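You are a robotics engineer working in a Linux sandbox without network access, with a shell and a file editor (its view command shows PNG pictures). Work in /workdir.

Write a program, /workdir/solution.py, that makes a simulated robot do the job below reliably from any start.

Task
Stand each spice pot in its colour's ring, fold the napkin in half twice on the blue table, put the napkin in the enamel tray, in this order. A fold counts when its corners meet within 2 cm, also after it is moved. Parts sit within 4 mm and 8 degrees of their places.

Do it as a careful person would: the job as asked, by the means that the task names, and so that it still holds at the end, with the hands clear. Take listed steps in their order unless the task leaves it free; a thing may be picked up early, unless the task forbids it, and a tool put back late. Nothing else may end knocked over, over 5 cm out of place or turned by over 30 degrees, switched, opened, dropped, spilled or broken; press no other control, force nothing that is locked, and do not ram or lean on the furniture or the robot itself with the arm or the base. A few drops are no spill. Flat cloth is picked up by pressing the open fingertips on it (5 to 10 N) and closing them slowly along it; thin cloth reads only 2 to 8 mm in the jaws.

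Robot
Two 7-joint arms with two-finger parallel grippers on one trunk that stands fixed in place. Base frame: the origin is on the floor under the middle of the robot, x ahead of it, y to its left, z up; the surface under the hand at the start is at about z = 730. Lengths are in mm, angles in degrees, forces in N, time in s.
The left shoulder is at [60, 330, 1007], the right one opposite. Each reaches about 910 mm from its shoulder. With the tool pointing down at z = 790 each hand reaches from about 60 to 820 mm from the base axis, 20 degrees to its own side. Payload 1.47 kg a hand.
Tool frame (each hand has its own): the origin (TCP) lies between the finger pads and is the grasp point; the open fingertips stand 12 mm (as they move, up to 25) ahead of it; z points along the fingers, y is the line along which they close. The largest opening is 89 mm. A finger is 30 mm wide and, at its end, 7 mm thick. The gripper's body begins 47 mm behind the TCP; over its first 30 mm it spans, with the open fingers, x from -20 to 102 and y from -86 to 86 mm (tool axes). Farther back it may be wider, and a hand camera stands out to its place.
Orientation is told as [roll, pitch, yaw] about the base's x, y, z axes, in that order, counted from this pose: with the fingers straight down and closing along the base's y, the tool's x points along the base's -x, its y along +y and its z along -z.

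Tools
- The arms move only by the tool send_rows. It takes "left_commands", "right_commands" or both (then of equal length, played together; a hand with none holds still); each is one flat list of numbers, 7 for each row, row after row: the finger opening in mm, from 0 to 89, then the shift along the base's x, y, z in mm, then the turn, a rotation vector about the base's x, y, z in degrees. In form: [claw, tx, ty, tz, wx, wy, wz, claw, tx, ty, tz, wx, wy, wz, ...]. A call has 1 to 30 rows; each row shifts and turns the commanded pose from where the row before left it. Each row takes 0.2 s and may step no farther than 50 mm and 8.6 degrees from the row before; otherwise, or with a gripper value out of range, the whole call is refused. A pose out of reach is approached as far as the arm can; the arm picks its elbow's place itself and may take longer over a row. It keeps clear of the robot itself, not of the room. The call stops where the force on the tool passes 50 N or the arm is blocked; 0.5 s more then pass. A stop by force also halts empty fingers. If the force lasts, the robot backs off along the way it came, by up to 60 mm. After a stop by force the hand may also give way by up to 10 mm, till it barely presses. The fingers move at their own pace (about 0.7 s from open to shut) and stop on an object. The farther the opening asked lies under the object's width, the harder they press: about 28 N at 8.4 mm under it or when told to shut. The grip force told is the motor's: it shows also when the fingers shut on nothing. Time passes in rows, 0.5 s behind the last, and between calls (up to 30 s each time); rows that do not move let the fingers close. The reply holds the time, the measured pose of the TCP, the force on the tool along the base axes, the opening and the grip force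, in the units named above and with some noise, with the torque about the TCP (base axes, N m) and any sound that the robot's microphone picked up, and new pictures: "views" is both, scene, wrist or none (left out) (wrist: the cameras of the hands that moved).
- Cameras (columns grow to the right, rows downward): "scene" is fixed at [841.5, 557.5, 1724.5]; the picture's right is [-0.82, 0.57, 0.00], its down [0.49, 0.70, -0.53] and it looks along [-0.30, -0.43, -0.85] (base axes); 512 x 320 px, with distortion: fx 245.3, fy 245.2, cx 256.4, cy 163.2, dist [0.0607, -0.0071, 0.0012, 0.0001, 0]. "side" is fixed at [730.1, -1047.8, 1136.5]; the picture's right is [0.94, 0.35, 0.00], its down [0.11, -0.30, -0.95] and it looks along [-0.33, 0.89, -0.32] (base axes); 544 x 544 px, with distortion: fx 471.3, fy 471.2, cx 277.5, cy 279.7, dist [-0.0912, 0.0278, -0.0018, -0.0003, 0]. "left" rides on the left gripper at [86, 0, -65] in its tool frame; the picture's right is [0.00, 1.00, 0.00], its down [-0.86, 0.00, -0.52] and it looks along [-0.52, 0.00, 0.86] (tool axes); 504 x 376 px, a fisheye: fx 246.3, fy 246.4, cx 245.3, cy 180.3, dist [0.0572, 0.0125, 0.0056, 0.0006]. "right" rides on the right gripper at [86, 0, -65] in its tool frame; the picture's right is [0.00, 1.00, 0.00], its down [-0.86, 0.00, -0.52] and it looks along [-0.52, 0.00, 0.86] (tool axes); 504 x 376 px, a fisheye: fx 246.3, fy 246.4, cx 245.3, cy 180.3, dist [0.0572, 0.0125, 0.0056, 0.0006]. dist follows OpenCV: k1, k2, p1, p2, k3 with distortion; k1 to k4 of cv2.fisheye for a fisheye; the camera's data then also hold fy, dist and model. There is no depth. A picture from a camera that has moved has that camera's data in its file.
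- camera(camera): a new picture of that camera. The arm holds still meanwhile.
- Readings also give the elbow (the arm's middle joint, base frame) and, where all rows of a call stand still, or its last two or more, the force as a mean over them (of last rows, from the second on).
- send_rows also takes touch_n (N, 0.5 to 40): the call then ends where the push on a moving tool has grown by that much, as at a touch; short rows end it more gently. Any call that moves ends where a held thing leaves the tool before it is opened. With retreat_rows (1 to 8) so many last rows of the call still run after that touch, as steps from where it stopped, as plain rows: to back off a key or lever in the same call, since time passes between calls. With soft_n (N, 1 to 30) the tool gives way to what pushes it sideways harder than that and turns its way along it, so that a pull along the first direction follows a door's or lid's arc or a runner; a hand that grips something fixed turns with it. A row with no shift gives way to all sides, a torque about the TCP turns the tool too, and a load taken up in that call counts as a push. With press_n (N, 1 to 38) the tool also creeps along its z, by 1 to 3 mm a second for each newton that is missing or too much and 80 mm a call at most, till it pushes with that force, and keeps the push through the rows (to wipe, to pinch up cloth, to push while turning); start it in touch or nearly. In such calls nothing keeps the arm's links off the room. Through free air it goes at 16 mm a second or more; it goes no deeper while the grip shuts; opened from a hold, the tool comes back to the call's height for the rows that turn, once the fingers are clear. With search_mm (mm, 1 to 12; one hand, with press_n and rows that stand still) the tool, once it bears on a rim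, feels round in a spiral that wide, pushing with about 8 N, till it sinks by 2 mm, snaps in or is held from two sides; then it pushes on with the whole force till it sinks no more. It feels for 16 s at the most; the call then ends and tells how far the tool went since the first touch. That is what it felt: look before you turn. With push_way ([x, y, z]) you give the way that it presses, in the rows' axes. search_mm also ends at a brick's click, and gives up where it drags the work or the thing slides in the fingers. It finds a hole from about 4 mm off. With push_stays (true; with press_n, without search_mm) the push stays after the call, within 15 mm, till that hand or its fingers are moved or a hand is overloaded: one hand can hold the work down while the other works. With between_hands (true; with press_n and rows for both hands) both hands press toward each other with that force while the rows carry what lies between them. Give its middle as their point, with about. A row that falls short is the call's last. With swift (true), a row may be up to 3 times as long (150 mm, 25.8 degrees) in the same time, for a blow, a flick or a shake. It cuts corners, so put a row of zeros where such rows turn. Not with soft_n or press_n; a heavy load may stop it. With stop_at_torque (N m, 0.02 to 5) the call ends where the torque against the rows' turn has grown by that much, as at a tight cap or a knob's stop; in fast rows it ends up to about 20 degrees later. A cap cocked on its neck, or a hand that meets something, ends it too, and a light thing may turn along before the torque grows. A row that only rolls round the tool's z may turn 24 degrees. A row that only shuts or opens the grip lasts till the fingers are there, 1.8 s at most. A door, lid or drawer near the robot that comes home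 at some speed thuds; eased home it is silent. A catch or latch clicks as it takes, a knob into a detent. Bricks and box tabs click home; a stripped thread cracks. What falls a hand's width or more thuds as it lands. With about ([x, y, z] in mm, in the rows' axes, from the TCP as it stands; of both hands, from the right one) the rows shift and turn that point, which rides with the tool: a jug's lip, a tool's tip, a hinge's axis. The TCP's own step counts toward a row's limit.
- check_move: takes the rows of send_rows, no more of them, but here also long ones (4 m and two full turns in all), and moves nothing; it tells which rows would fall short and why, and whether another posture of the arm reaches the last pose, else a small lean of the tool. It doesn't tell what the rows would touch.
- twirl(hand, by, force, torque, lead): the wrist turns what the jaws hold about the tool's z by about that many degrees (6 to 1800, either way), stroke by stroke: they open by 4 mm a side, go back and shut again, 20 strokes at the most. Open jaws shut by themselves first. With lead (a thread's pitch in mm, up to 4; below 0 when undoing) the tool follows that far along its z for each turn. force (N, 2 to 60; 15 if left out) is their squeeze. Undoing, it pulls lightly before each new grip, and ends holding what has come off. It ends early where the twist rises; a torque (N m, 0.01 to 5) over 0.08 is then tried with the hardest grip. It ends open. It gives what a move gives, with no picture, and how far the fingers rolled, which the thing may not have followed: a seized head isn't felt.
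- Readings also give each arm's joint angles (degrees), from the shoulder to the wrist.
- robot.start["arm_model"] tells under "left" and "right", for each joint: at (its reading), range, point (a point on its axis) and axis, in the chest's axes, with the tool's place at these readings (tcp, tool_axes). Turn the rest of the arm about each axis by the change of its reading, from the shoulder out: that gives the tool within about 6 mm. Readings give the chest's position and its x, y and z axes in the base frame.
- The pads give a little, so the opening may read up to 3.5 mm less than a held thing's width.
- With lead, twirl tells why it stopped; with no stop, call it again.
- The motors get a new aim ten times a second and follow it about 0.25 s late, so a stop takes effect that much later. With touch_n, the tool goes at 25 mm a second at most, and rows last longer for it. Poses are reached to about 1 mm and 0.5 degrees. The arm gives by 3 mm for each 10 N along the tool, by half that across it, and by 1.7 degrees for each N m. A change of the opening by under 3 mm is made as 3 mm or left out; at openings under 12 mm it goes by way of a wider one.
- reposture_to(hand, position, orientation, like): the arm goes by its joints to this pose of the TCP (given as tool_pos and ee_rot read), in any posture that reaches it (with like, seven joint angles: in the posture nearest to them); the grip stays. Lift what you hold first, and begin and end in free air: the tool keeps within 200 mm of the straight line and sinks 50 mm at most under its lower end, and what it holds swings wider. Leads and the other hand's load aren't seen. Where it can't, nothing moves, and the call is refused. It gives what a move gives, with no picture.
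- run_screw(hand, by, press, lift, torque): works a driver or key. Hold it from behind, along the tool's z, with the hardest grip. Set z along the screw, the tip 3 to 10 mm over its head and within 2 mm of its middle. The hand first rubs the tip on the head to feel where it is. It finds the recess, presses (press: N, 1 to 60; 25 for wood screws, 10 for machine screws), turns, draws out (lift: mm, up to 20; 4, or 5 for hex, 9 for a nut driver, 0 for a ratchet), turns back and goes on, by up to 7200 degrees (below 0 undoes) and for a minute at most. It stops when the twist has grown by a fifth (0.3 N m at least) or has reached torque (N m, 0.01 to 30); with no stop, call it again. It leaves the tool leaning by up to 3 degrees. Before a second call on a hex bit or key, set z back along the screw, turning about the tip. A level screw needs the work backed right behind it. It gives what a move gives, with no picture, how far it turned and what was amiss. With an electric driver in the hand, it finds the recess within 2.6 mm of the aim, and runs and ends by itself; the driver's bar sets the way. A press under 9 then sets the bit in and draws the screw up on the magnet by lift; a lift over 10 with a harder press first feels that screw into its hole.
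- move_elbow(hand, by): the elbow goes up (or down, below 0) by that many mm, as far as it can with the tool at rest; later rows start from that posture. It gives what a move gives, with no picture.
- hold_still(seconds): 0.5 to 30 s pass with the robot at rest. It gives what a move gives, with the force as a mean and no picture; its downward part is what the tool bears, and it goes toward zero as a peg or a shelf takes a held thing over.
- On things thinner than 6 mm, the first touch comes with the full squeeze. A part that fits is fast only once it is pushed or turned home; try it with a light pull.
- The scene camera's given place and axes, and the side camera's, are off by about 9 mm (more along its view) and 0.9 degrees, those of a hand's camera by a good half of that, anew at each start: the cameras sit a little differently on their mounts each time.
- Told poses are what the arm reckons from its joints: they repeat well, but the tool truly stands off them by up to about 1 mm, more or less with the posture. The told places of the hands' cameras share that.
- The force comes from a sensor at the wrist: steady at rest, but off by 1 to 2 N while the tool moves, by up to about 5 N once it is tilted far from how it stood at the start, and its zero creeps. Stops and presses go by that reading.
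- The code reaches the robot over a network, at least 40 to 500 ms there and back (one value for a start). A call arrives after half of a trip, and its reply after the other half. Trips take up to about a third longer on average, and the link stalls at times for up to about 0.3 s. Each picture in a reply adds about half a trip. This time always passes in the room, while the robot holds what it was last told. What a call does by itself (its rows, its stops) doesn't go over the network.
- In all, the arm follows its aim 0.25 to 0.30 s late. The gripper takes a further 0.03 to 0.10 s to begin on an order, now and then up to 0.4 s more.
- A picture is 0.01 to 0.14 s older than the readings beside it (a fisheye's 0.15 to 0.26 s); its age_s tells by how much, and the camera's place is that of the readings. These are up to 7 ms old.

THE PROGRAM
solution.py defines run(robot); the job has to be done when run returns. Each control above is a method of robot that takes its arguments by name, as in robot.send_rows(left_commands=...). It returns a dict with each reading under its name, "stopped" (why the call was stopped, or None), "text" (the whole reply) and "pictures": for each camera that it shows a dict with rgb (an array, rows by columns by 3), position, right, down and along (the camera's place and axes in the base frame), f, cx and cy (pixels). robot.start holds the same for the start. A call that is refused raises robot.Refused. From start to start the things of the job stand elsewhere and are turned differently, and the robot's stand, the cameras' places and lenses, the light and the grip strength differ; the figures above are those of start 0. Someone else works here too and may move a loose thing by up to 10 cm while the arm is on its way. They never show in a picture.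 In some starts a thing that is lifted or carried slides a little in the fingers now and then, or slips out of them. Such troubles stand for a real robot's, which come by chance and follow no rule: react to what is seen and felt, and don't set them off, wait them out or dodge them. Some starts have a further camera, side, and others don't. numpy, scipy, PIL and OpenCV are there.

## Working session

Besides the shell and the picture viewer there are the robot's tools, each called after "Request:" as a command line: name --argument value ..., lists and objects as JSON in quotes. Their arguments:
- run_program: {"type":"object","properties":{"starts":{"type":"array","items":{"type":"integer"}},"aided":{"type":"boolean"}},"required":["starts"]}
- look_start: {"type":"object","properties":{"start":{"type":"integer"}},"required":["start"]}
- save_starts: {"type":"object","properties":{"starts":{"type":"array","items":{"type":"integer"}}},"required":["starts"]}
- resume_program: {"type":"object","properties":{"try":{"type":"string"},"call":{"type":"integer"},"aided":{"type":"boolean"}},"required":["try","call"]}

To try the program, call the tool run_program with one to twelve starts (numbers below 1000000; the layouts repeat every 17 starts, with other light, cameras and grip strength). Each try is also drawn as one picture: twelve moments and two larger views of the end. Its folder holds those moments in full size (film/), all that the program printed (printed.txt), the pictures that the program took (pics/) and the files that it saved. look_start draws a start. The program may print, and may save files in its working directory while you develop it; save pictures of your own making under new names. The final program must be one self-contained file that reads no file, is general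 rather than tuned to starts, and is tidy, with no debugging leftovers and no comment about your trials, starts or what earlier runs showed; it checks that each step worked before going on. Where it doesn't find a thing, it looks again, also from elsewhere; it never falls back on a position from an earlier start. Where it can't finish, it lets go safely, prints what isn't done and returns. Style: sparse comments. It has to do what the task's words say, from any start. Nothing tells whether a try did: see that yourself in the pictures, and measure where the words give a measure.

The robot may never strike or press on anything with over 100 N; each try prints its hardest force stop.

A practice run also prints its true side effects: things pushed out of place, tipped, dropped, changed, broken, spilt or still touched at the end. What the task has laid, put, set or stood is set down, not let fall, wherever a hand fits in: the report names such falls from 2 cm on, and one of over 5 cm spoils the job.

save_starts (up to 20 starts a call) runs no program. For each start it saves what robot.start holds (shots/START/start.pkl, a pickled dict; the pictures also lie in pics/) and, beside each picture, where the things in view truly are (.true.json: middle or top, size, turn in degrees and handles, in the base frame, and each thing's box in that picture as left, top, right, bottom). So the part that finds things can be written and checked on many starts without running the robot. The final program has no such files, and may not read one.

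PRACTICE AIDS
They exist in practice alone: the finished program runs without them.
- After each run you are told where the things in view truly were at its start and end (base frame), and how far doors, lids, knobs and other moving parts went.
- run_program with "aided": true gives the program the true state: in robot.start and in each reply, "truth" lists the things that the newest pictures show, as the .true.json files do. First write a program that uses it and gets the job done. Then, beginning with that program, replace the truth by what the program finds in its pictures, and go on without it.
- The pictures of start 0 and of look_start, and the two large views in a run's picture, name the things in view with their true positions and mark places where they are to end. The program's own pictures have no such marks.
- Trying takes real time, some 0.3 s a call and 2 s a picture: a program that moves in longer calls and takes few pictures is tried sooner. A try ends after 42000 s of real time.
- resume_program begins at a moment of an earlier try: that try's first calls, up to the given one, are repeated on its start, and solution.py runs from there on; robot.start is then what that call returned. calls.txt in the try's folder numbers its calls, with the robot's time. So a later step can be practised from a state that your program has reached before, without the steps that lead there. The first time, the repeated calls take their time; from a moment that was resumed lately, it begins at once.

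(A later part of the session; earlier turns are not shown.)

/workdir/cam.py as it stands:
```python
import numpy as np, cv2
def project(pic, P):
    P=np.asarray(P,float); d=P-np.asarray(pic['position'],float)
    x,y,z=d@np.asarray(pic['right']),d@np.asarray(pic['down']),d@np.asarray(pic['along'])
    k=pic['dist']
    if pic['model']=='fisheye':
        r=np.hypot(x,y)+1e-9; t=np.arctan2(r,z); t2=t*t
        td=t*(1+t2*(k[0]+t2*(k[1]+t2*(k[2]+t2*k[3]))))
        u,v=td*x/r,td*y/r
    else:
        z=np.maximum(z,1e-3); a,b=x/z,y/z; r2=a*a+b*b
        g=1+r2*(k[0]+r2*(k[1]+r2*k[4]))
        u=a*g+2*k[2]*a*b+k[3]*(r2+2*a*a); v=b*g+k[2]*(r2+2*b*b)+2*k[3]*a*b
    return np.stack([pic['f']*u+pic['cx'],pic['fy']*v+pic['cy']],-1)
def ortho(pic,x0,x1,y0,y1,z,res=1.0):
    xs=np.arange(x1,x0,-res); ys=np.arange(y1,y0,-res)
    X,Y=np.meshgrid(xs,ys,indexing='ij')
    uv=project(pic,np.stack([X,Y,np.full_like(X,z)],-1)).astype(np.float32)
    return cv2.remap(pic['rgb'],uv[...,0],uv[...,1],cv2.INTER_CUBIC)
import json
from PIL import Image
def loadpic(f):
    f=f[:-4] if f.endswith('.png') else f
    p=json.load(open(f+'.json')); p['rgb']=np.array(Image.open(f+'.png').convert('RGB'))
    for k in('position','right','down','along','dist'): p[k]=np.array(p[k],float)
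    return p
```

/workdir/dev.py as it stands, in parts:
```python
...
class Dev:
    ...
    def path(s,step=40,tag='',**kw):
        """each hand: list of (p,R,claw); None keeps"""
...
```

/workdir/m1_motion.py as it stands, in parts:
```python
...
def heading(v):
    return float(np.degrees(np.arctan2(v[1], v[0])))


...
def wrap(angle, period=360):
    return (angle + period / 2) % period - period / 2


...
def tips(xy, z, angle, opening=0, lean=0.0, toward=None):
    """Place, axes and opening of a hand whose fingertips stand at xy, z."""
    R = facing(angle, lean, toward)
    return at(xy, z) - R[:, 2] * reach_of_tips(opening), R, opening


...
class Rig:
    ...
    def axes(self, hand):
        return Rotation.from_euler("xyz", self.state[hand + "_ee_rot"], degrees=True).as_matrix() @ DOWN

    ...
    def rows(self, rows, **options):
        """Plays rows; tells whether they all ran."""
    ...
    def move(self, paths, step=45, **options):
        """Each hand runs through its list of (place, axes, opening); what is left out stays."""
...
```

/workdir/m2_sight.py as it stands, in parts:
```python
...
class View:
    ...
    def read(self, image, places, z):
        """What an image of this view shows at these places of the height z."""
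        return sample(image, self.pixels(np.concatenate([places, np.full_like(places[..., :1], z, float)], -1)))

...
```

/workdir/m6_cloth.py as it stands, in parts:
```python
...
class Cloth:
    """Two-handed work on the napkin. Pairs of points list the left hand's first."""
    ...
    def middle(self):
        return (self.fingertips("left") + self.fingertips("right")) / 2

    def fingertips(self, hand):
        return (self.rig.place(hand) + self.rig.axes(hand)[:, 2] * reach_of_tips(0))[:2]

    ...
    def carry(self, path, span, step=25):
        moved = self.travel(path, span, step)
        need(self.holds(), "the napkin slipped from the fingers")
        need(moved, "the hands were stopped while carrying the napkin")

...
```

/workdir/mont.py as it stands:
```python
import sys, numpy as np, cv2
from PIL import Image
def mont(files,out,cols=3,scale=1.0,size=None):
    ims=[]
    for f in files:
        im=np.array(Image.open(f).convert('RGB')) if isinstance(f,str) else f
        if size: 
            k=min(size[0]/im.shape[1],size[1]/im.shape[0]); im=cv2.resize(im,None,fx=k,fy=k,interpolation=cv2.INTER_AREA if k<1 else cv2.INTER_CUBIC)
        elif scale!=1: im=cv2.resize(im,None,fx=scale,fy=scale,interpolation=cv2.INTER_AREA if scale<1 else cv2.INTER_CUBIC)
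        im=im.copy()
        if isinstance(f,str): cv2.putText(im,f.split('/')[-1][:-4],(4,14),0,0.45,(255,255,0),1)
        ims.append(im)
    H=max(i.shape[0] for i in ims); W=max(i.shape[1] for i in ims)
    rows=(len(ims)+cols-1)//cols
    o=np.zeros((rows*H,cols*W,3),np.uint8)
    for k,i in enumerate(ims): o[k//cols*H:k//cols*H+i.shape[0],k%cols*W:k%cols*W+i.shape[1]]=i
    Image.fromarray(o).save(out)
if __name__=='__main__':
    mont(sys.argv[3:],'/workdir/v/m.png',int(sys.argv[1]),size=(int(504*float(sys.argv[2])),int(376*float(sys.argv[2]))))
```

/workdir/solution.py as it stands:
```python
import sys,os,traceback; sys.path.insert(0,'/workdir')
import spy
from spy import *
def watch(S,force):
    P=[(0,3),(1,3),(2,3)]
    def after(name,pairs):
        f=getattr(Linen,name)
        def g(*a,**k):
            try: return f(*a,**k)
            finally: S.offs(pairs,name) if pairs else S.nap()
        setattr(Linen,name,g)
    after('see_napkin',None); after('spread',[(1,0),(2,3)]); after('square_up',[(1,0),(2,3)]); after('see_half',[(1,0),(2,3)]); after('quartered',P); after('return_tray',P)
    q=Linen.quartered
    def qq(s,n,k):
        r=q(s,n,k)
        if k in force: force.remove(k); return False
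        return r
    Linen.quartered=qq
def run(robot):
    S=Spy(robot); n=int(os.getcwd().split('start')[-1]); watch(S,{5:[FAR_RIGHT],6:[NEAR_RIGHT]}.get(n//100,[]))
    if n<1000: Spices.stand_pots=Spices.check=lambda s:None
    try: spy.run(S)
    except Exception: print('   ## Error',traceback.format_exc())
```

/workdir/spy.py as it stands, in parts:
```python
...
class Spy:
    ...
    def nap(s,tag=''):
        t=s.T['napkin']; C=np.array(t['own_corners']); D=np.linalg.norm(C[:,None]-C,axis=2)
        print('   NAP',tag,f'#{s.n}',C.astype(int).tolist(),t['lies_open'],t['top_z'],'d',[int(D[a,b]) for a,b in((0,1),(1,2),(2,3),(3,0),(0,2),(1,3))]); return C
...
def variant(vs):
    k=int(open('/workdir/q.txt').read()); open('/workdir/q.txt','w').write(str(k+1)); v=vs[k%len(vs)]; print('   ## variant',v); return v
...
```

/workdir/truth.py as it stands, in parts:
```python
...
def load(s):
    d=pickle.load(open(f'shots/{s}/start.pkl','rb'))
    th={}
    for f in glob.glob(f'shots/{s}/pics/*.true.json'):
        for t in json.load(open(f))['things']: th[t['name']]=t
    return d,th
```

View /workdir/v/m.png

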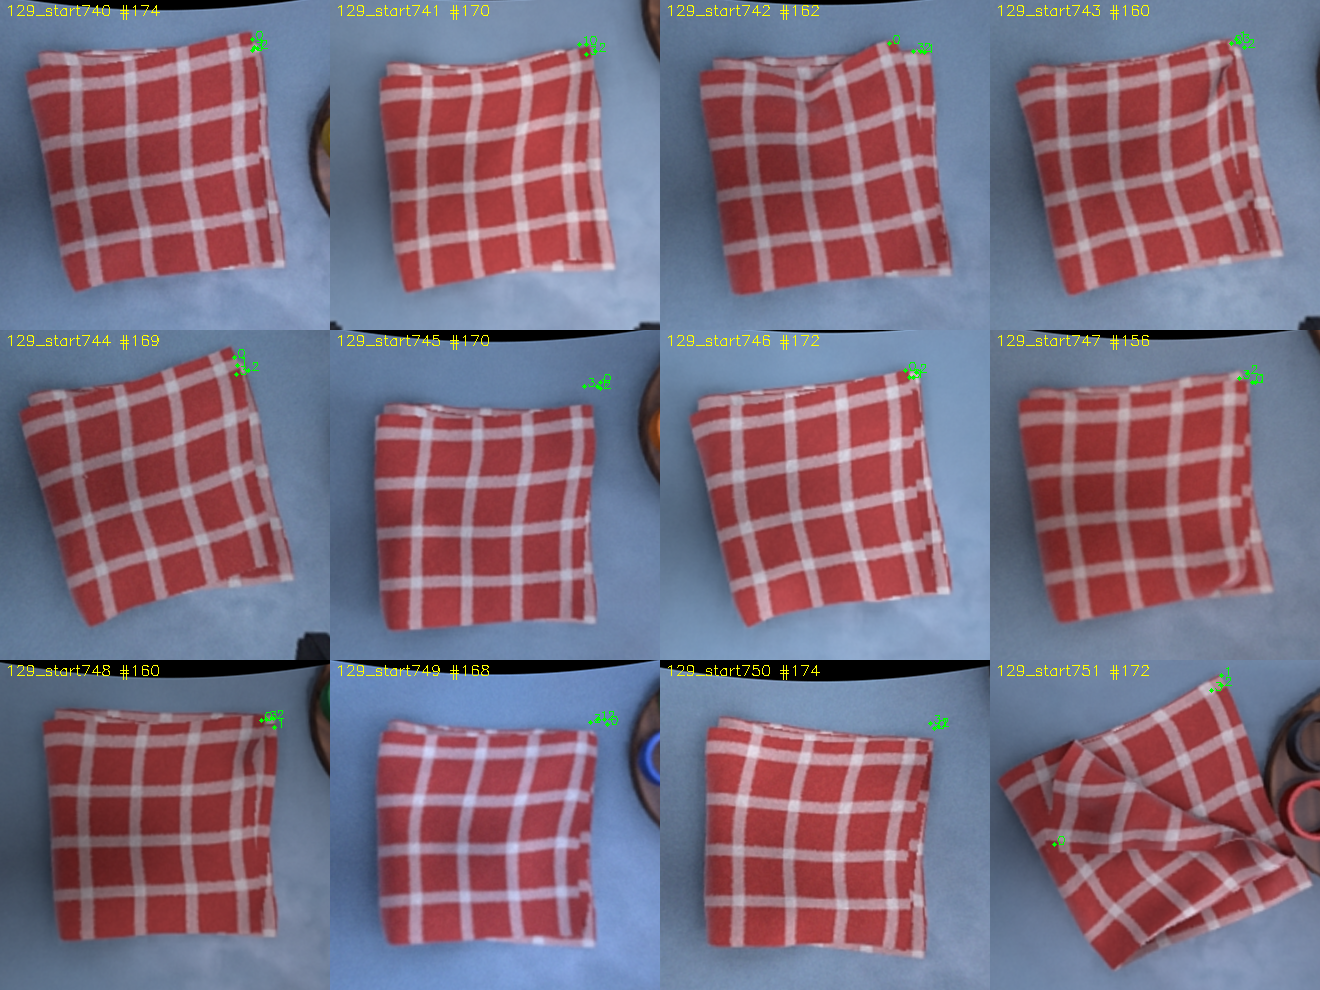

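```bash
cd /workdir && sed -n '/offs see_half #146/,/offs quartered #172/p' runs/129_start751/log.txt | cut -c1-210; cat jaw.py om.py; cat scoop_driver.py
```

```text
   ## offs see_half #146 [[7, -19, -1], [4, -6, 3]] max 348
147 repo  6s t322  |l [433 262 895] y-178 F[0 0 0] gap88.1 g0 q[-98  32 112 140 -35  59  40] e474
148 repo  8s t328  |r [ 291 -100  895] y2 F[0 0 0] gap49.7 g0 q[  47  -23   -2  152   -1   51 -137] e-378
149 send  6s t331  |l [433 263 862] y-178 F[0 0 0] gap54.7 g0 T[ 60  40 -10] |r [291 256 863] y2 F[0 0 0] gap54.7 g0 T[-10 -40 -10]
150 send  5s t333  |l [433 261 757] y-177 F[0 0 0] gap54.7 g0 T[10 60  0] |r [292 256 756] y2 F[0 0 0] gap54.7 g0 T[-10  20 -10]
151 send press_n=9 10s t334  |l [434 260 753] y-178 F[-1 -2  9] gap55.9 g2 T[-170   90  -40] |r [292 258 754] y2 F[-1 -2  9] gap55.7 g3 T[-340  -30  -40]
152 send press_n=9 44s t338  |l [435 237 756] y-177 F[-1  2  9] gap2.4 g8 T[ 40 100 -50] |r [294 235 757] y2 F[1 2 8] gap4.8 g3 T[-20 -80  10]
153 send  32s t341  |l [434 236 761] y-177 F[0 0 0] gap1.7 g7 T[ 50 -10   0] |r [293 232 758] y2 F[0 0 3] gap1.9 g28 T[-10 -40 -20]
154 send  27s t343  |l [435 205 809] y-178 F[0 0 0] gap1.7 g7 T[50 30 10] |r [294 197 808] y2 F[0 0 0] gap1.9 g28 T[-10  60   0]
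155 send  46s t347  |l [442 -12 766] y-173 F[0 0 0] gap1.7 g7 T[ 50  40 -10] |r [303 -29 768] y7 F[0 1 2] gap1.9 g27 T[-10 -20   0]
156 camera {'camera': 'left'}
   ## lag [461.1 -57.2] [16.9 45.9] [ 6.9 -3.6] -3
157 send  73s t353  |l [449  -7 765] y-173 F[0 0 0] gap1.7 g7 T[10 50 10] |r [309 -25 767] y8 F[0 1 5] gap1.9 g28 T[ 10 -40   0]
158 camera {'camera': 'left'}
   ## lag [459.4 -60. ] [ 8.6 53.4] [-1.4  9.9] 1
159 send  82s t360  |l [448 -17 767] y-172 F[0 0 0] gap1.7 g7 T[30 20  0] |r [307 -34 768] y7 F[-1  2  5] gap1.9 g28 T[ 40   0 -20]
160 camera {'camera': 'left'}
   ## lag [458.5 -62.5] [ 9.  46.2] [-1.  -2.9] -4
161 send  28s t362  |l [449 -29 764] y-173 F[0 0 0] gap24.0 g0 T[30 20  0] |r [307 -47 761] y7 F[0 0 0] gap23.5 g0 T[-50  20 -20]
162 send  31s t366  |l [446   9 762] y-173 F[0 0 0] gap24.0 g0 T[ 60 -10   0] |r [307  -8 762] y7 F[0 0 0] gap23.5 g0 T[ 10 -50 -10]
163 send press_n=8 21s t368  |l [447   8 757] y-173 F[-1  0  9] gap24.5 g0 T[ 20 160 -40] |r [307  -7 758] y7 F[-1 -2  9] gap24.0 g0 T[-110   30    0]
164 send press_n=8 67s t373  |l [448 -16 746] y-173 F[0 4 8] gap79.7 g3 T[270 120 -40] |r [309 -32 748] y7 F[-1  2  9] gap79.2 g4 T[210  40 -10]
165 send  17s t374 stopped in row 3 (left hand): the held thing left the tool;  |l [446 -18 822] y-173 F[0 0 0] gap77.5 g0 T[70 50  0] |r [307 -35 822] y7 F[0 0 0] gap77.5 g0 T[ 20 -30 -10]
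166 send  3s t376  |r [307 -35 880] y7 F[ 0  0 -1] gap77.5 g0 T[ 30 -40 -10]
167 repo  11s t381  |r [ 330 -400 1000] y90 F[0 0 0] gap77.5 g0 q[-15 -40   1 146   0  74  75] e-290
168 send  4s t383  |l [446 -18 880] y-173 F[0 0 0] gap77.5 g0 T[40 50  0]
169 send  3s t384  |l [446 -18 880] y-173 F[0 0 0] gap87.6 g0 T[40 40  0]
170 send  2s t386  |l [446 -17 890] y-173 F[0 0 0] gap87.6 g0 T[60 60  0]
171 repo  6s t388  |l [310   5 905] y180 F[0 0 0] gap87.6 g0 q[ 55 -12   2 143 -18  42  70] e335
172 camera {'camera': 'left'}
   ## napkin (np.float64(0.25), np.True_, [[251, 9], [396, 95], [474, -73], [314, -141]])
   NAP  #172 [[345, 53, 747], [473, -73, 732], [466, -73, 731], [462, -66, 731]] 0.27 763.0 d [180, 7, 8, 167, 175, 13]
   ## quarter [168.6 184.5 173.9 162.6]
   ## parting [34.3  0.5] 1
   ## offs quartered #172 [[-117, 119, 16], [11, -7, 1], [4, -7, 0]] max 180
# jaw.py cols run:n,n ...  crops of the hand camera round the fingertips
import sys,glob,pickle,cv2,numpy as np
from mont import mont
ims=[]
for a in sys.argv[2:]:
    r,ns=a.split(':'); ns=[int(n) for n in ns.split(',')] if ns else None
    for f in sorted(glob.glob(f'runs/{r}*/shot*.pkl')):
        d=pickle.load(open(f,'rb'))
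        if ns and d['n'] not in ns: continue
        for h,p in d['pics'].items():
            im=cv2.resize(p['rgb'][170:320,160:330],None,fx=2.2,fy=2.2,interpolation=cv2.INTER_CUBIC); cv2.putText(im,f"{r} #{d['n']}",(5,15),0,0.5,(255,255,0),1); ims.append(im)
mont(ims,'v/m.png',int(sys.argv[1]))
# om.py half px cols run:n[,n] ...
import sys,glob,pickle,cv2,numpy as np
from mont import mont
from cam import ortho
half=float(sys.argv[1]); px=int(sys.argv[2]); cols=int(sys.argv[3]); ims=[]
for a in sys.argv[4:]:
    r,ns=a.split(':'); ns=[int(n) for n in ns.split(',')]
    for f in sorted(glob.glob(f'runs/{r}/shot*.pkl')):
        d=pickle.load(open(f,'rb')); T=d['truth']
        if d['n'] not in ns: continue
        for h,p in d['pics'].items():
            if h not in('left','right'): continue
            C=np.array(T['napkin']['own_corners']); c=np.array(T['napkin']['centre'])
            im=ortho(p,c[0]-half,c[0]+half,c[1]-half,c[1]+half,732,2*half/px).copy()
            for i,q in enumerate(C):
                u=(int((c[1]+half-q[1])*px/2/half),int((c[0]+half-q[0])*px/2/half)); cv2.circle(im,u,2,(0,255,0),-1); cv2.putText(im,str(i),(u[0]+3,u[1]),0,0.4,(0,255,0),1)
            cv2.putText(im,f"{r} #{d['n']}",(5,15),0,0.5,(255,255,0),1); ims.append(im)
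mont(ims,'v/m.png',cols)
import sys,os,traceback; sys.path.insert(0,'/workdir')
import spy
from spy import *
V=eval(open('/workdir/vs.txt').read())
def run(robot):
    S=Spy(robot); g=Rig(S); c=Cloth(g)
    try:
        v=dict(step=1.65,force=9,split=False,rate=6); v.update(variant(V))
        a=np.mean([wrap(heading(g.axes(h)[:,0]),180) for h in HANDS]); inward=way(a-90); angles=[a,a+180]; opening=55
        def pose(k,width):
            step=1.65 if width==opening else v['step']
            lean=np.degrees(np.arcsin(step/(max(width,16)+7)))
            return tips(-inward*width/2,step/2,angles[k],width,lean,heading(inward))
        widths=np.linspace(opening,16,int(round((opening-16)/v['rate']))+1); rows={h:[] for h in HANDS}
        for k,hand in enumerate(HANDS):
            rows[hand]+=[row(pose(k,w),pose(k,n)) for w,n in zip(widths,widths[1:])]
            drift=(pose(k,10)[0]-pose(k,16)[0])*[1,1,0]
            rows[hand]+=[[0,*drift,0,0,0]]*2+[[0,*STILL]]*6
        n=len(widths)-1
        for i,j in ([(0,2),(2,4),(4,n),(n,99)] if v['split'] else [(0,99)]):
            g.rows({h:r[i:j] for h,r in rows.items()},press_n=v['force'])
            if v['split']: S.camera(camera='left'); S.nap()
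        g.rows({h:[[0,0,0,1.8,0,0,0]]*4+[[0,*STILL]]*3 for h in HANDS}); S.camera(camera='left'); S.nap()
        start,span=c.middle(),c.span()
        c.carry([(start+s*inward,TABLE+z,a) for s,z in ((8,21),(33,55))],span); S.camera(camera='left'); S.nap()
    except Exception: print('   ## Error',traceback.format_exc())
```

```bash
cd /workdir && python3 - <<'E'
import glob,pickle,numpy as np
for f in sorted(glob.glob('runs/129_start751/shot*.pkl')):
    d=pickle.load(open(f,'rb'))
    if 140<d['n']<175: print(d['n'],np.array(d['truth']['napkin']['own_corners']).astype(int).tolist())
E
python3 jaw.py 3 129_start751:156,158,160 129_start740:160,161,162,163; grep -c "held thing left" runs/129*/log.txt; for d in runs/129_start*; do n=$(grep -n "## lag" $d/log.txt | head -1 | cut -d: -f1); sed -n "$((n-2))p" $d/log.txt | cut -c1-200; done
```

```text
146 [[445, 278, 732], [452, 259, 731], [453, -70, 734], [449, -64, 731]]
156 [[365, 87, 750], [454, -10, 755], [465, -55, 734], [460, -49, 731]]
158 [[361, 90, 748], [460, -5, 754], [464, -56, 735], [460, -50, 731]]
160 [[357, 89, 751], [459, -15, 755], [464, -59, 736], [460, -52, 731]]
172 [[345, 53, 747], [473, -73, 732], [466, -73, 731], [462, -66, 731]]
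runs/129_start740/log.txt:1
runs/129_start741/log.txt:2
runs/129_start742/log.txt:1
runs/129_start743/log.txt:1
runs/129_start744/log.txt:1
runs/129_start745/log.txt:0
runs/129_start746/log.txt:1
runs/129_start747/log.txt:1
runs/129_start748/log.txt:1
runs/129_start749/log.txt:1
runs/129_start750/log.txt:1
runs/129_start751/log.txt:3
160 send  36s t299  |l [432  44 766] y-174 F[0 0 0] gap2.7 g4 T[  0  10 -10] |r [291  30 766] y6 F[0 0 0] gap5.6 g6 T[-10 -10 -10]
155 send  62s t306  |l [437  14 766] y-173 F[-1  0  1] gap2.8 g23 T[10  0  0] |r [296  -2 767] y7 F[ 1 -1  2] gap3.2 g22 T[ 80 -40   0]
147 send  35s t302  |l [478 -78 767] y-174 F[-1  0  1] gap1.6 g22 T[-50  40   0] |r [337 -93 766] y6 F[2 0 1] gap3.2 g22 T[-30  50 -20]
141 send  42s t269  |l [522 -78 768] y-174 F[ 0 -1  3] gap1.9 g28 T[ 10 110   0] |r [381 -93 766] y6 F[1 0 1] gap3.5 g28 T[-50 -20 -20]
     > stops so far: 1, the hardest at 102 N
155 send  32s t295  |l [473 -78 766] y-173 F[0 0 0] gap2.0 g28 T[ 50 -10   0] |r [334 -94 768] y6 F[0 0 5] gap2.0 g28 T[  20 -140  -10]
157 send  33s t321  |l [526 -78 766] y-174 F[-1  0  0] gap3.2 g3 T[  10 -110   10] |r [386 -94 767] y7 F[0 0 1] gap12.0 g26 T[ 0 20 10]
141 send  36s t304  |l [443 -76 766] y-173 F[-1  0  0] gap2.0 g28 T[-10  10 -10] |r [303 -94 766] y7 F[0 0 0] gap1.5 g27 T[ -10 -100  -20]
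141 send  35s t256  |l [442  -6 770] y-173 F[1 0 7] gap2.2 g27 T[-50  50 -10] |r [298 -20 767] y6 F[0 0 1] gap9.6 g27 T[ 50 -60 -10]
155 send  54s t342  |l [439 -29 769] y-174 F[-1  0  5] gap2.0 g26 T[ 60  20 -30] |r [298 -42 768] y6 F[0 0 2] gap1.5 g28 T[  10 -100    0]
155 send  49s t328  |l [ 441 -111  770] y-174 F[0 1 5] gap2.5 g28 T[  0  70 -20] |r [ 298 -126  767] y7 F[0 0 2] gap1.7 g28 T[  0 -20 -20]
155 send  46s t347  |l [442 -12 766] y-173 F[0 0 0] gap1.7 g7 T[ 50  40 -10] |r [303 -29 768] y7 F[0 1 2] gap1.9 g27 T[-10 -20   0]
```

View /workdir/v/m.png

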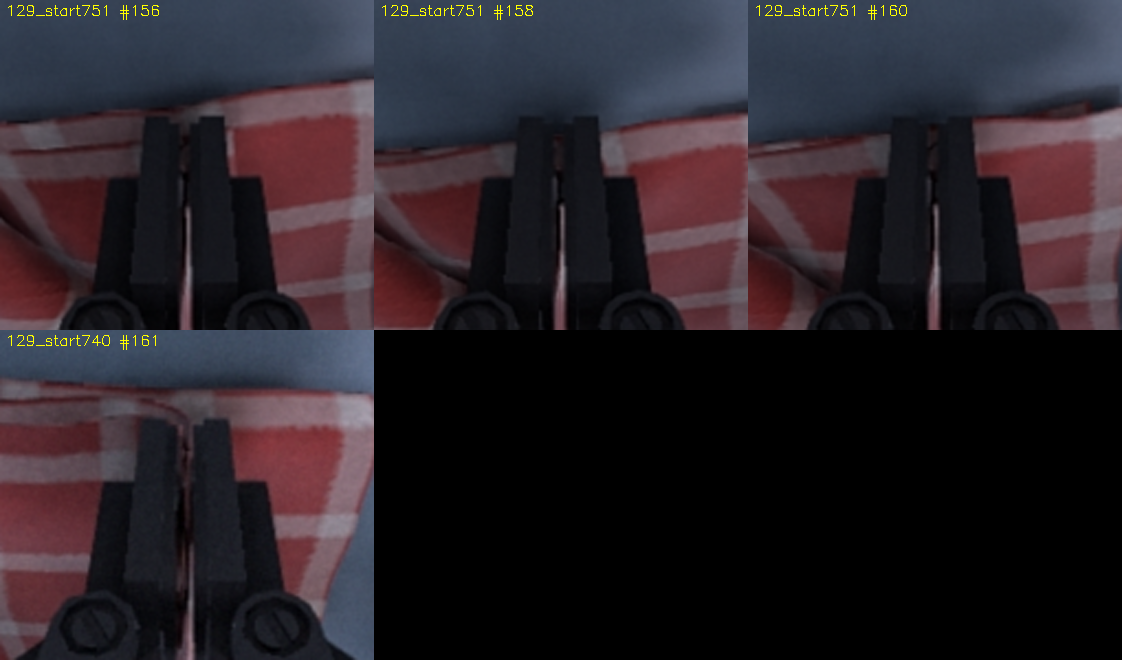

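```bash
cd /workdir && grep "NAP" runs/129_start751/log.txt | cut -c1-150; ns=$(grep "NAP" runs/129_start751/log.txt | sed 's/.*#\([0-9]*\) .*/\1/' | awk '$1>=172' | tr '\n' ',' | sed 's/,$//'); python3 om.py 260 260 6 129_start751:$ns
```

```text
   NAP  #41 [[510, 392, 735], [613, 211, 735], [750, 311, 735], [644, 505, 735]] 0.4 786.0 d [208, 169, 221, 175, 253, 295]
   NAP  #75 [[330, 275, 758], [550, 244, 732], [579, -63, 735], [306, -50, 731]] 0.83 760.0 d [223, 308, 273, 327, 420, 382]
   NAP  #89 [[327, 286, 731], [550, 244, 732], [579, -63, 735], [306, -50, 731]] 0.84 753.0 d [226, 308, 273, 336, 430, 382]
   NAP  #111 [[250, 275, 731], [579, 256, 731], [574, -67, 731], [250, -64, 731]] 0.97 738.0 d [329, 323, 324, 339, 471, 458]
   NAP  #125 [[249, 275, 731], [583, 265, 731], [585, -70, 732], [250, -64, 731]] 1.0 737.0 d [334, 335, 335, 339, 481, 468]
   NAP  #146 [[445, 278, 732], [452, 259, 731], [453, -70, 734], [449, -64, 731]] 0.52 748.0 d [20, 329, 7, 342, 348, 323]
   NAP  #172 [[345, 53, 747], [473, -73, 732], [466, -73, 731], [462, -66, 731]] 0.27 763.0 d [180, 7, 8, 167, 175, 13]
   NAP  #178 [[345, 53, 747], [473, -73, 732], [466, -73, 731], [462, -66, 731]] 0.27 763.0 d [180, 7, 8, 167, 175, 13]
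   NAP  #200 [[533, 237, 736], [610, -62, 731], [316, 8, 731], [374, 270, 731]] 0.75 757.0 d [308, 302, 268, 162, 315, 407]
   NAP  #222 [[564, 287, 731], [579, -44, 731], [252, -55, 731], [273, 213, 731]] 0.94 745.0 d [331, 327, 268, 300, 462, 399]
   NAP  #244 [[552, 264, 731], [610, -64, 731], [274, -72, 731], [293, 237, 731]] 0.92 748.0 d [333, 336, 309, 260, 436, 437]
   NAP  #266 [[575, 278, 731], [580, -56, 731], [251, -60, 731], [267, 261, 731]] 0.98 742.0 d [334, 329, 321, 308, 468, 445]
   NAP  #288 [[607, 269, 731], [603, -74, 731], [272, -72, 731], [297, 245, 731]] 0.99 746.0 d [343, 331, 317, 310, 478, 442]
   NAP  #302 [[598, 280, 731], [603, -61, 731], [271, -71, 731], [276, 252, 731]] 1.0 737.0 d [341, 332, 323, 323, 479, 452]
   NAP  #316 [[598, 280, 731], [603, -61, 731], [269, -67, 731], [277, 254, 731]] 1.0 737.0 d [341, 334, 321, 322, 478, 453]
   NAP  #337 [[450, 276, 731], [449, -67, 732], [439, -67, 731], [424, 252, 732]] 0.52 747.0 d [343, 10, 319, 35, 343, 319]
   NAP  #365 [[450, -59, 732], [449, -69, 732], [438, -72, 731], [410, -37, 733]] 0.27 751.0 d [10, 11, 44, 45, 17, 50]
   NAP  #371 [[450, -59, 732], [449, -69, 732], [438, -72, 731], [410, -37, 733]] 0.27 751.0 d [10, 11, 44, 45, 17, 50]
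   NAP  #393 [[593, -61, 735], [588, -59, 733], [462, 176, 734], [565, 178, 746]] 0.26 769.0 d [5, 266, 103, 240, 270, 238]
   NAP  #415 [[594, -28, 732], [580, 5, 731], [483, 192, 737], [572, 211, 753]] 0.23 774.0 d [35, 210, 92, 240, 246, 207]
   NAP  #437 [[582, -92, 732], [348, 67, 740], [488, 245, 733], [573, 184, 736]] 0.46 766.0 d [283, 226, 104, 276, 349, 253]
   NAP  #455 [[319, -9, 732], [400, 259, 735], [452, 95, 731], [520, -5, 731]] 0.32 778.0 d [279, 172, 120, 201, 168, 290]
   NAP  #473 [[529, -6, 733], [458, 266, 742], [379, 58, 759], [417, 15, 731]] 0.32 770.0 d [281, 223, 63, 113, 165, 254]
   NAP  #495 [[477, -12, 733], [315, 208, 731], [291, -29, 757], [351, -36, 732]] 0.35 765.0 d [273, 239, 65, 128, 188, 246]
   NAP  #517 [[588, -6, 731], [544, 270, 731], [446, 35, 769], [435, 17, 731]] 0.4 769.0 d [279, 257, 43, 154, 152, 275]
   NAP  #541 [[494, 72, 731], [328, 318, 750], [264, 50, 735], [329, -37, 731]] 0.5 763.0 d [297, 275, 108, 197, 231, 355]
   NAP  #565 [[614, -13, 731], [567, 275, 731], [273, 280, 738], [321, 16, 758]] 0.86 758.0 d [291, 294, 269, 295, 449, 358]
   NAP  #587 [[577, -85, 731], [569, 240, 749], [256, 256, 731], [289, -41, 733]] 0.97 749.0 d [325, 313, 298, 291, 468, 397]
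   NAP  #611 [[602, -77, 731], [613, 242, 737], [293, 291, 731], [318, -9, 731]] 0.95 746.0 d [319, 323, 301, 292, 480, 387]
   NAP  #633 [[602, -96, 731], [565, 202, 749], [253, 199, 731], [340, -33, 738]] 0.85 758.0 d [300, 312, 247, 269, 456, 325]
   NAP  #657 [[602, -67, 731], [605, 258, 744], [298, 294, 731], [318, 2, 731]] 0.96 744.0 d [325, 309, 292, 292, 471, 384]
```

View /workdir/v/m.png

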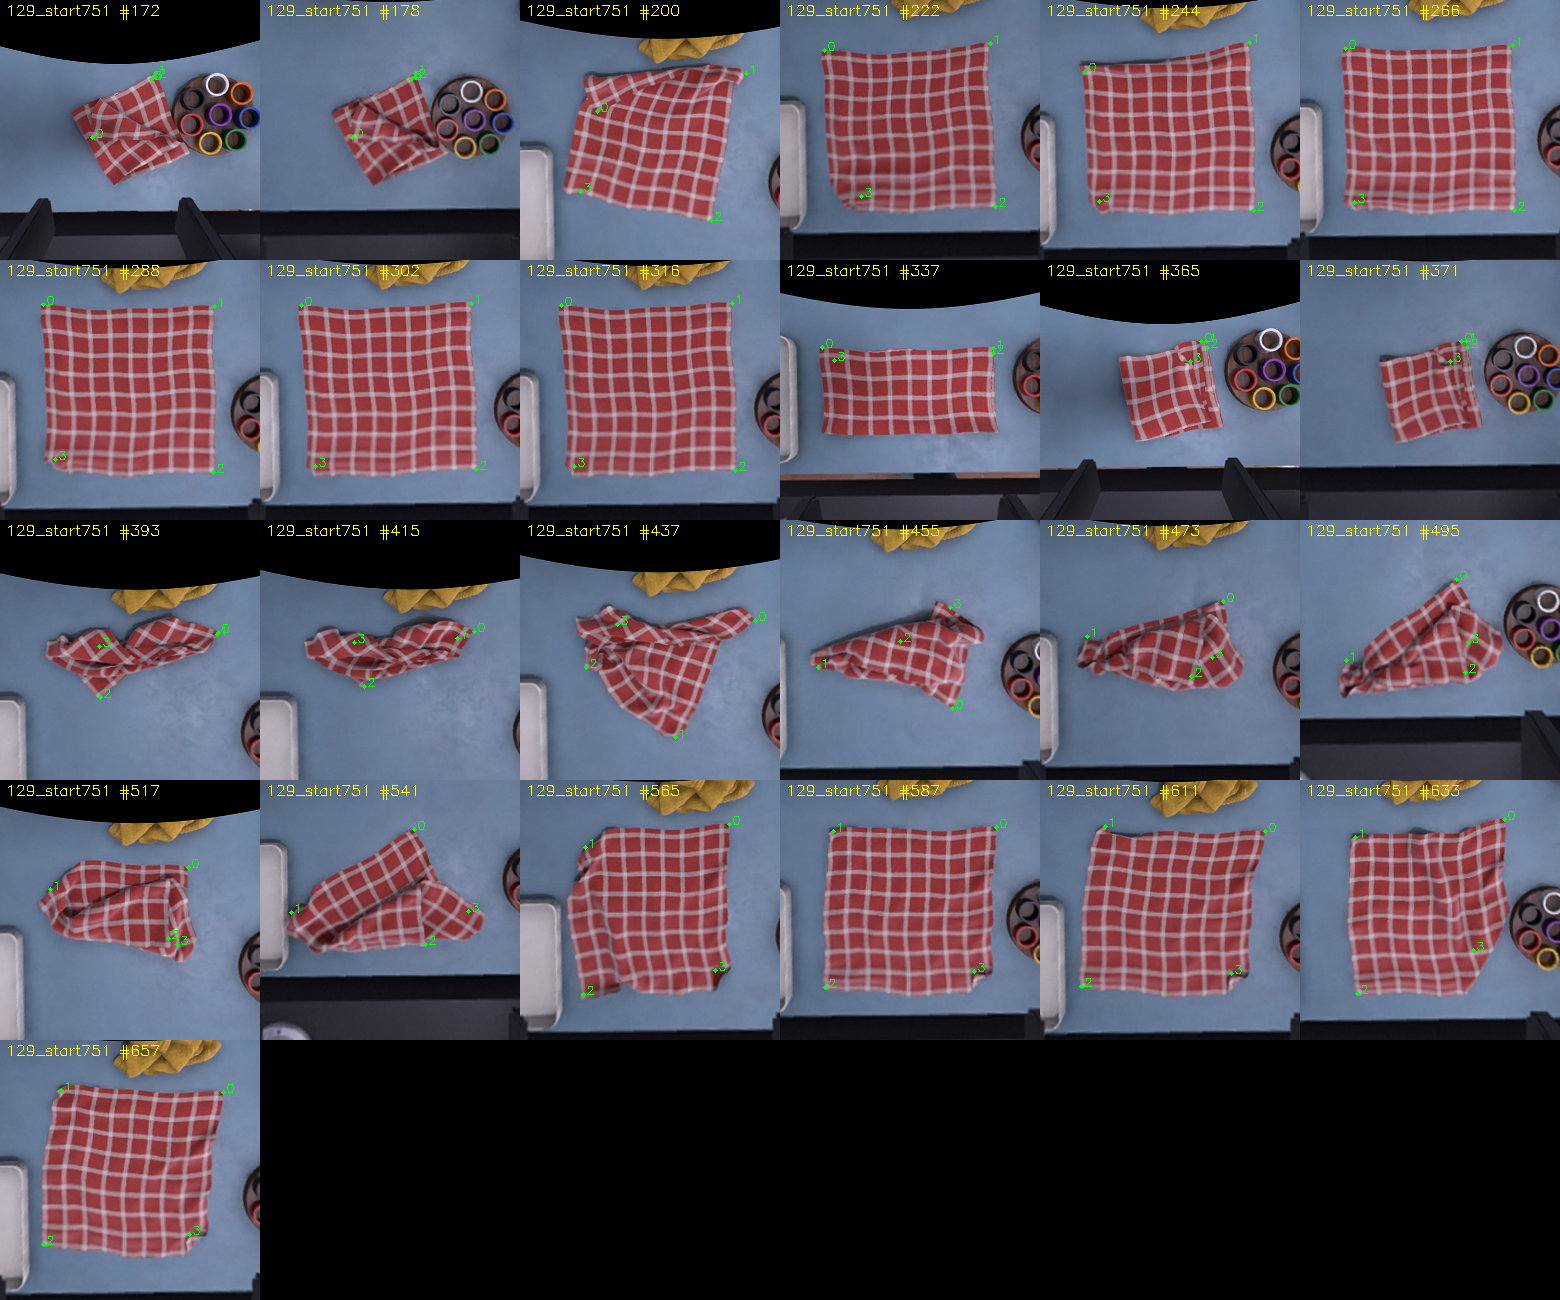

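```bash
cd /workdir && ls -d runs/11[6-9]* runs/12[0-7]* | tr '\n' ' '; echo; for d in runs/11[7-9]* runs/12[0-7]*; do [ -f $d/log.txt ] && { echo $d; grep -E "variant|NAP" $d/log.txt | cut -c1-150 | sed -n '1p;$p'; }; done 2>/dev/null | head -60; cat vs.txt; sed -n '148,154p' runs/129_start751/calls.txt | cut -c1-120
```

```text
runs/116_start700 runs/116_start701 runs/116_start702 runs/116_start703 runs/116_start704 runs/116_start705 runs/116_start706 runs/116_start707 runs/116_start708 runs/116_start709 runs/116_start710 runs/116_start711 runs/117_start701 runs/118_start701 runs/119_start701 runs/120_start701 runs/121_start701 runs/122_start703 runs/123_start703 runs/124_start703 runs/125_start703 runs/126_start703 runs/127_start703 
runs/117_start701
   NAP  #1 [[437, -61, 733], [424, -82, 733], [429, -80, 732], [429, -71, 731]] 0.27 749.0 d [24, 5, 9, 12, 20, 12]
   NAP after #13 [[432, -66, 732], [418, -78, 733], [423, -79, 732], [426, -70, 731]] 0.27 749.0 d [18, 5, 9, 7, 15, 11]
runs/118_start701
   NAP  #1 [[437, -61, 733], [424, -82, 733], [429, -80, 732], [429, -71, 731]] 0.27 749.0 d [24, 5, 9, 12, 20, 12]
   NAP after #13 [[436, -59, 734], [427, -70, 732], [428, -68, 732], [430, -61, 731]] 0.27 749.0 d [14, 2, 7, 7, 12, 9]
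runs/119_start701
   NAP  #1 [[437, -61, 733], [424, -82, 733], [429, -80, 732], [429, -71, 731]] 0.27 749.0 d [24, 5, 9, 12, 20, 12]
   NAP after #17 [[435, -66, 733], [421, -75, 733], [427, -75, 732], [430, -66, 731]] 0.27 749.0 d [16, 6, 9, 5, 12, 12]
runs/120_start701
   NAP  #1 [[437, -61, 733], [424, -82, 733], [429, -80, 732], [429, -71, 731]] 0.27 749.0 d [24, 5, 9, 12, 20, 12]
   NAP after #17 [[445, 4, 739], [444, -5, 732], [441, 0, 732], [441, 0, 731]] 0.27 754.0 d [11, 5, 1, 9, 9, 5]
runs/121_start701
   NAP  #1 [[437, -61, 733], [424, -82, 733], [429, -80, 732], [429, -71, 731]] 0.27 749.0 d [24, 5, 9, 12, 20, 12]
   NAP after #17 [[367, 10, 738], [351, -7, 732], [352, -4, 731], [354, 5, 731]] 0.27 748.0 d [24, 3, 9, 15, 21, 12]
runs/122_start703
   ## variant {}
   NAP  #5 [[411, 198, 732], [448, 137, 799], [444, -130, 731], [443, -127, 731]] 0.46 800.0 d [97, 275, 3, 326, 329, 272]
runs/123_start703
   ## variant {'split': True}
   NAP  #12 [[430, 207, 738], [446, 137, 800], [444, -130, 731], [442, -127, 731]] 0.47 801.0 d [94, 275, 3, 334, 337, 272]
runs/124_start703
   ## variant {'step': 0.6}
   NAP  #5 [[443, 137, 787], [447, 136, 809], [448, -128, 731], [446, -125, 731]] 0.42 809.0 d [22, 275, 3, 267, 270, 272]
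runs/125_start703
   ## variant {'force': 15}
   NAP  #5 [[414, 198, 733], [449, 138, 799], [444, -130, 731], [442, -127, 731]] 0.46 800.0 d [95, 276, 3, 326, 329, 273]
runs/126_start703
   ## variant {'step': 0.6, 'split': True}
   NAP  #12 [[446, 137, 783], [449, 136, 810], [446, -130, 731], [444, -126, 731]] 0.43 810.0 d [27, 277, 4, 268, 272, 273]
runs/127_start703
   ## variant {'step': -0.3, 'split': True}
   NAP  #12 [[445, 137, 780], [441, 136, 808], [442, -128, 731], [440, -125, 731]] 0.43 809.0 d [28, 275, 3, 266, 269, 272]
[{'step':0.6,'split':True},{'step':-0.3,'split':True}]
148 327.8 s reposture_to
149 330.8 s send_rows
150 332.6 s send_rows
151 334.4 s send_rows
152 338.3 s send_rows
153 340.7 s send_rows
154 343.1 s send_rows
```

```bash
cd /workdir && grep -n "## napkin" runs/129_start751/log.txt | sed -n 6p; cat > scoop_driver.py <<'E'
import sys,os,traceback; sys.path.insert(0,'/workdir')
import spy
from spy import *
V=eval(open('/workdir/vs.txt').read())
def run(robot):
    S=Spy(robot); g=Rig(S); c=Cloth(g)
    try:
        v=dict(first=0.5,step=0.5,force=9,split=False,rate=6,out=0,deep=0,dx=0); v.update(variant(V))
        a=np.mean([wrap(heading(g.axes(h)[:,0]),180) for h in HANDS]); inward=way(a-90); angles=[a+180,a]; opening=55+v['out']+v['deep']
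        pins=[c.fingertips(h)+inward*(27.5+v['deep'])+way(a)*v['dx']*(h=='left') for h in HANDS]
        def pose(k,width):
            step=v['first'] if width>opening-8-v['out'] else v['step']
            lean=np.degrees(np.arcsin(step/(max(width,16)+7)))
            return tips(pins[k]-inward*width/2,step/2,angles[k],width,lean,heading(inward))
        g.move({h:[(pose(k,opening)[0]+UP*(TABLE+1+d),pose(k,opening)[1],opening) for d in (40,3)] for k,h in enumerate(HANDS)})
        for push in sorted({min(v['force'],9),v['force']}): g.rows({h:[[opening,*STILL]]*4 for h in HANDS},press_n=push)
        widths=np.linspace(opening,16,int(round((opening-16)/v['rate']))+1); rows={h:[] for h in HANDS}
        for k,hand in enumerate(HANDS):
            rows[hand]+=[row(pose(k,w),pose(k,n)) for w,n in zip(widths,widths[1:])]
            drift=(pose(k,10)[0]-pose(k,16)[0])*[1,1,0]
            rows[hand]+=[[0,*drift,0,0,0]]*2+[[0,*STILL]]*6
        n=len(widths)-1
        if v['split']: S.camera(camera='left'); S.nap()
        for i,j in ([(0,2),(2,4),(4,n),(n,99)] if v['split'] else [(0,99)]):
            g.rows({h:r[i:j] for h,r in rows.items()},press_n=v['force'])
            if v['split']: S.camera(camera='left'); S.nap()
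        g.rows({h:[[0,0,0,1.8,0,0,0]]*4+[[0,*STILL]]*3 for h in HANDS}); S.camera(camera='left'); S.nap()
        start,span=c.middle(),c.span()
        c.carry([(start+s*inward,TABLE+z,a) for s,z in ((8,21),(33,55))],span); S.camera(camera='left'); S.nap()
    except Exception: print('   ## Error',traceback.format_exc())
E
cp scoop_driver.py solution.py; echo "[{},{'split':True}]" > vs.txt; echo 0 > q.txt
```

```text
179:   ## napkin (np.float64(0.5), np.True_, [[280, 268], [444, 279], [453, -71], [282, -83]])
```

Request:
resume_program --try "129_start751" --call 149 --aided true

```text
start 751: the program ran to its end; ended at 348 s after 6 calls; force stops 0; side effects: none; picture: runs/130_start751/film.png
truly, at the start (base frame, mm): spice stand middle [390.0, -183.0, 743.0], turned 6.0 degrees; salt pot middle [488.0, -391.0, 758.0], turned -141.0 degrees; pepper pot middle [768.0, -523.0, 758.0], turned 43.0 degrees; chilli pot middle [565.0, -371.0, 758.0], turned 77.0 degrees; turmeric pot middle [519.0, -450.0, 758.0], turned -23.0 degrees; coriander pot middle [756.0, -445.0, 758.0], turned 155.0 degrees; cumin pot middle [599.0, -298.0, 758.0], turned 87.0 degrees; ginger pot middle [693.0, -508.0, 758.0], turned -118.0 degrees; cloves pot middle [334.0, -470.0, 758.0], turned 138.0 degrees; napkin middle [630.0, 366.0, 749.0], its own corners [[510.0, 392.0, 735.0], [613.0, 211.0, 735.0], [750.0, 311.0, 735.0], [644.0, 505.0, 735.0]], 40% lying open; blue table top [640.0, 45.0, 730.0], turned -90.0 degrees; linen tray top [632.0, 366.0, 734.0], turned -53.0 degrees
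truly, at the end (base frame, mm): spice stand middle [390.0, -183.0, 743.0], turned 6.0 degrees; salt pot middle [488.0, -391.0, 758.0], turned -141.0 degrees; pepper pot middle [768.0, -523.0, 758.0], turned 43.0 degrees; chilli pot middle [565.0, -371.0, 758.0], turned 77.0 degrees; turmeric pot middle [519.0, -450.0, 758.0], turned -23.0 degrees; coriander pot middle [756.0, -445.0, 758.0], turned 155.0 degrees; cumin pot middle [599.0, -298.0, 758.0], turned 87.0 degrees; ginger pot middle [693.0, -508.0, 758.0], turned -118.0 degrees; cloves pot middle [334.0, -470.0, 758.0], turned 138.0 degrees; napkin middle [369.0, 96.0, 732.0], its own corners [[445.0, 278.0, 732.0], [452.0, 259.0, 731.0], [453.0, -70.0, 734.0], [449.0, -64.0, 731.0]], 52% lying open; blue table top [640.0, 45.0, 730.0], turned -90.0 degrees; linen tray top [350.0, 436.0, 734.0], turned -180.0 degrees; enamel tray middle [350.0, 436.0, 742.0], turned -180.0 degrees; yellow t-shirt middle [730.0, 53.0, 763.0], its own corners (two of the hem, then the upper outer ends) [[677.0, -26.0, 732.0], [657.0, 150.0, 735.0], [725.0, 120.0, 731.0], [733.0, 31.0, 731.0]], the middle of its top edge [747.0, 117.0, 732.0], 18% lying open
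```

Request:
resume_program --try "129_start751" --call 149 --aided true

```text
start 751: the program ran to its end; ended at 355 s after 14 calls; force stops 0; side effects: none; picture: runs/131_start751/film.png
truly, at the start (base frame, mm): spice stand middle [390.0, -183.0, 743.0], turned 6.0 degrees; salt pot middle [488.0, -391.0, 758.0], turned -141.0 degrees; pepper pot middle [768.0, -523.0, 758.0], turned 43.0 degrees; chilli pot middle [565.0, -371.0, 758.0], turned 77.0 degrees; turmeric pot middle [519.0, -450.0, 758.0], turned -23.0 degrees; coriander pot middle [756.0, -445.0, 758.0], turned 155.0 degrees; cumin pot middle [599.0, -298.0, 758.0], turned 87.0 degrees; ginger pot middle [693.0, -508.0, 758.0], turned -118.0 degrees; cloves pot middle [334.0, -470.0, 758.0], turned 138.0 degrees; napkin middle [630.0, 366.0, 749.0], its own corners [[510.0, 392.0, 735.0], [613.0, 211.0, 735.0], [750.0, 311.0, 735.0], [644.0, 505.0, 735.0]], 40% lying open; blue table top [640.0, 45.0, 730.0], turned -90.0 degrees; linen tray top [632.0, 366.0, 734.0], turned -53.0 degrees
truly, at the end (base frame, mm): spice stand middle [390.0, -183.0, 743.0], turned 6.0 degrees; salt pot middle [488.0, -391.0, 758.0], turned -141.0 degrees; pepper pot middle [768.0, -523.0, 758.0], turned 43.0 degrees; chilli pot middle [565.0, -371.0, 758.0], turned 77.0 degrees; turmeric pot middle [519.0, -450.0, 758.0], turned -23.0 degrees; coriander pot middle [756.0, -445.0, 758.0], turned 155.0 degrees; cumin pot middle [599.0, -298.0, 758.0], turned 87.0 degrees; ginger pot middle [693.0, -508.0, 758.0], turned -118.0 degrees; cloves pot middle [334.0, -470.0, 758.0], turned 138.0 degrees; napkin middle [369.0, 96.0, 732.0], its own corners [[445.0, 278.0, 732.0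], [452.0, 259.0, 731.0], [453.0, -70.0, 734.0], [449.0, -64.0, 731.0]], 52% lying open; blue table top [640.0, 45.0, 730.0], turned -90.0 degrees; linen tray top [350.0, 436.0, 734.0], turned -180.0 degrees; enamel tray middle [350.0, 436.0, 742.0], turned -180.0 degrees; yellow t-shirt middle [730.0, 53.0, 763.0], its own corners (two of the hem, then the upper outer ends) [[677.0, -26.0, 732.0], [657.0, 150.0, 735.0], [725.0, 120.0, 731.0], [733.0, 31.0, 731.0]], the middle of its top edge [747.0, 117.0, 732.0], 18% lying open
```

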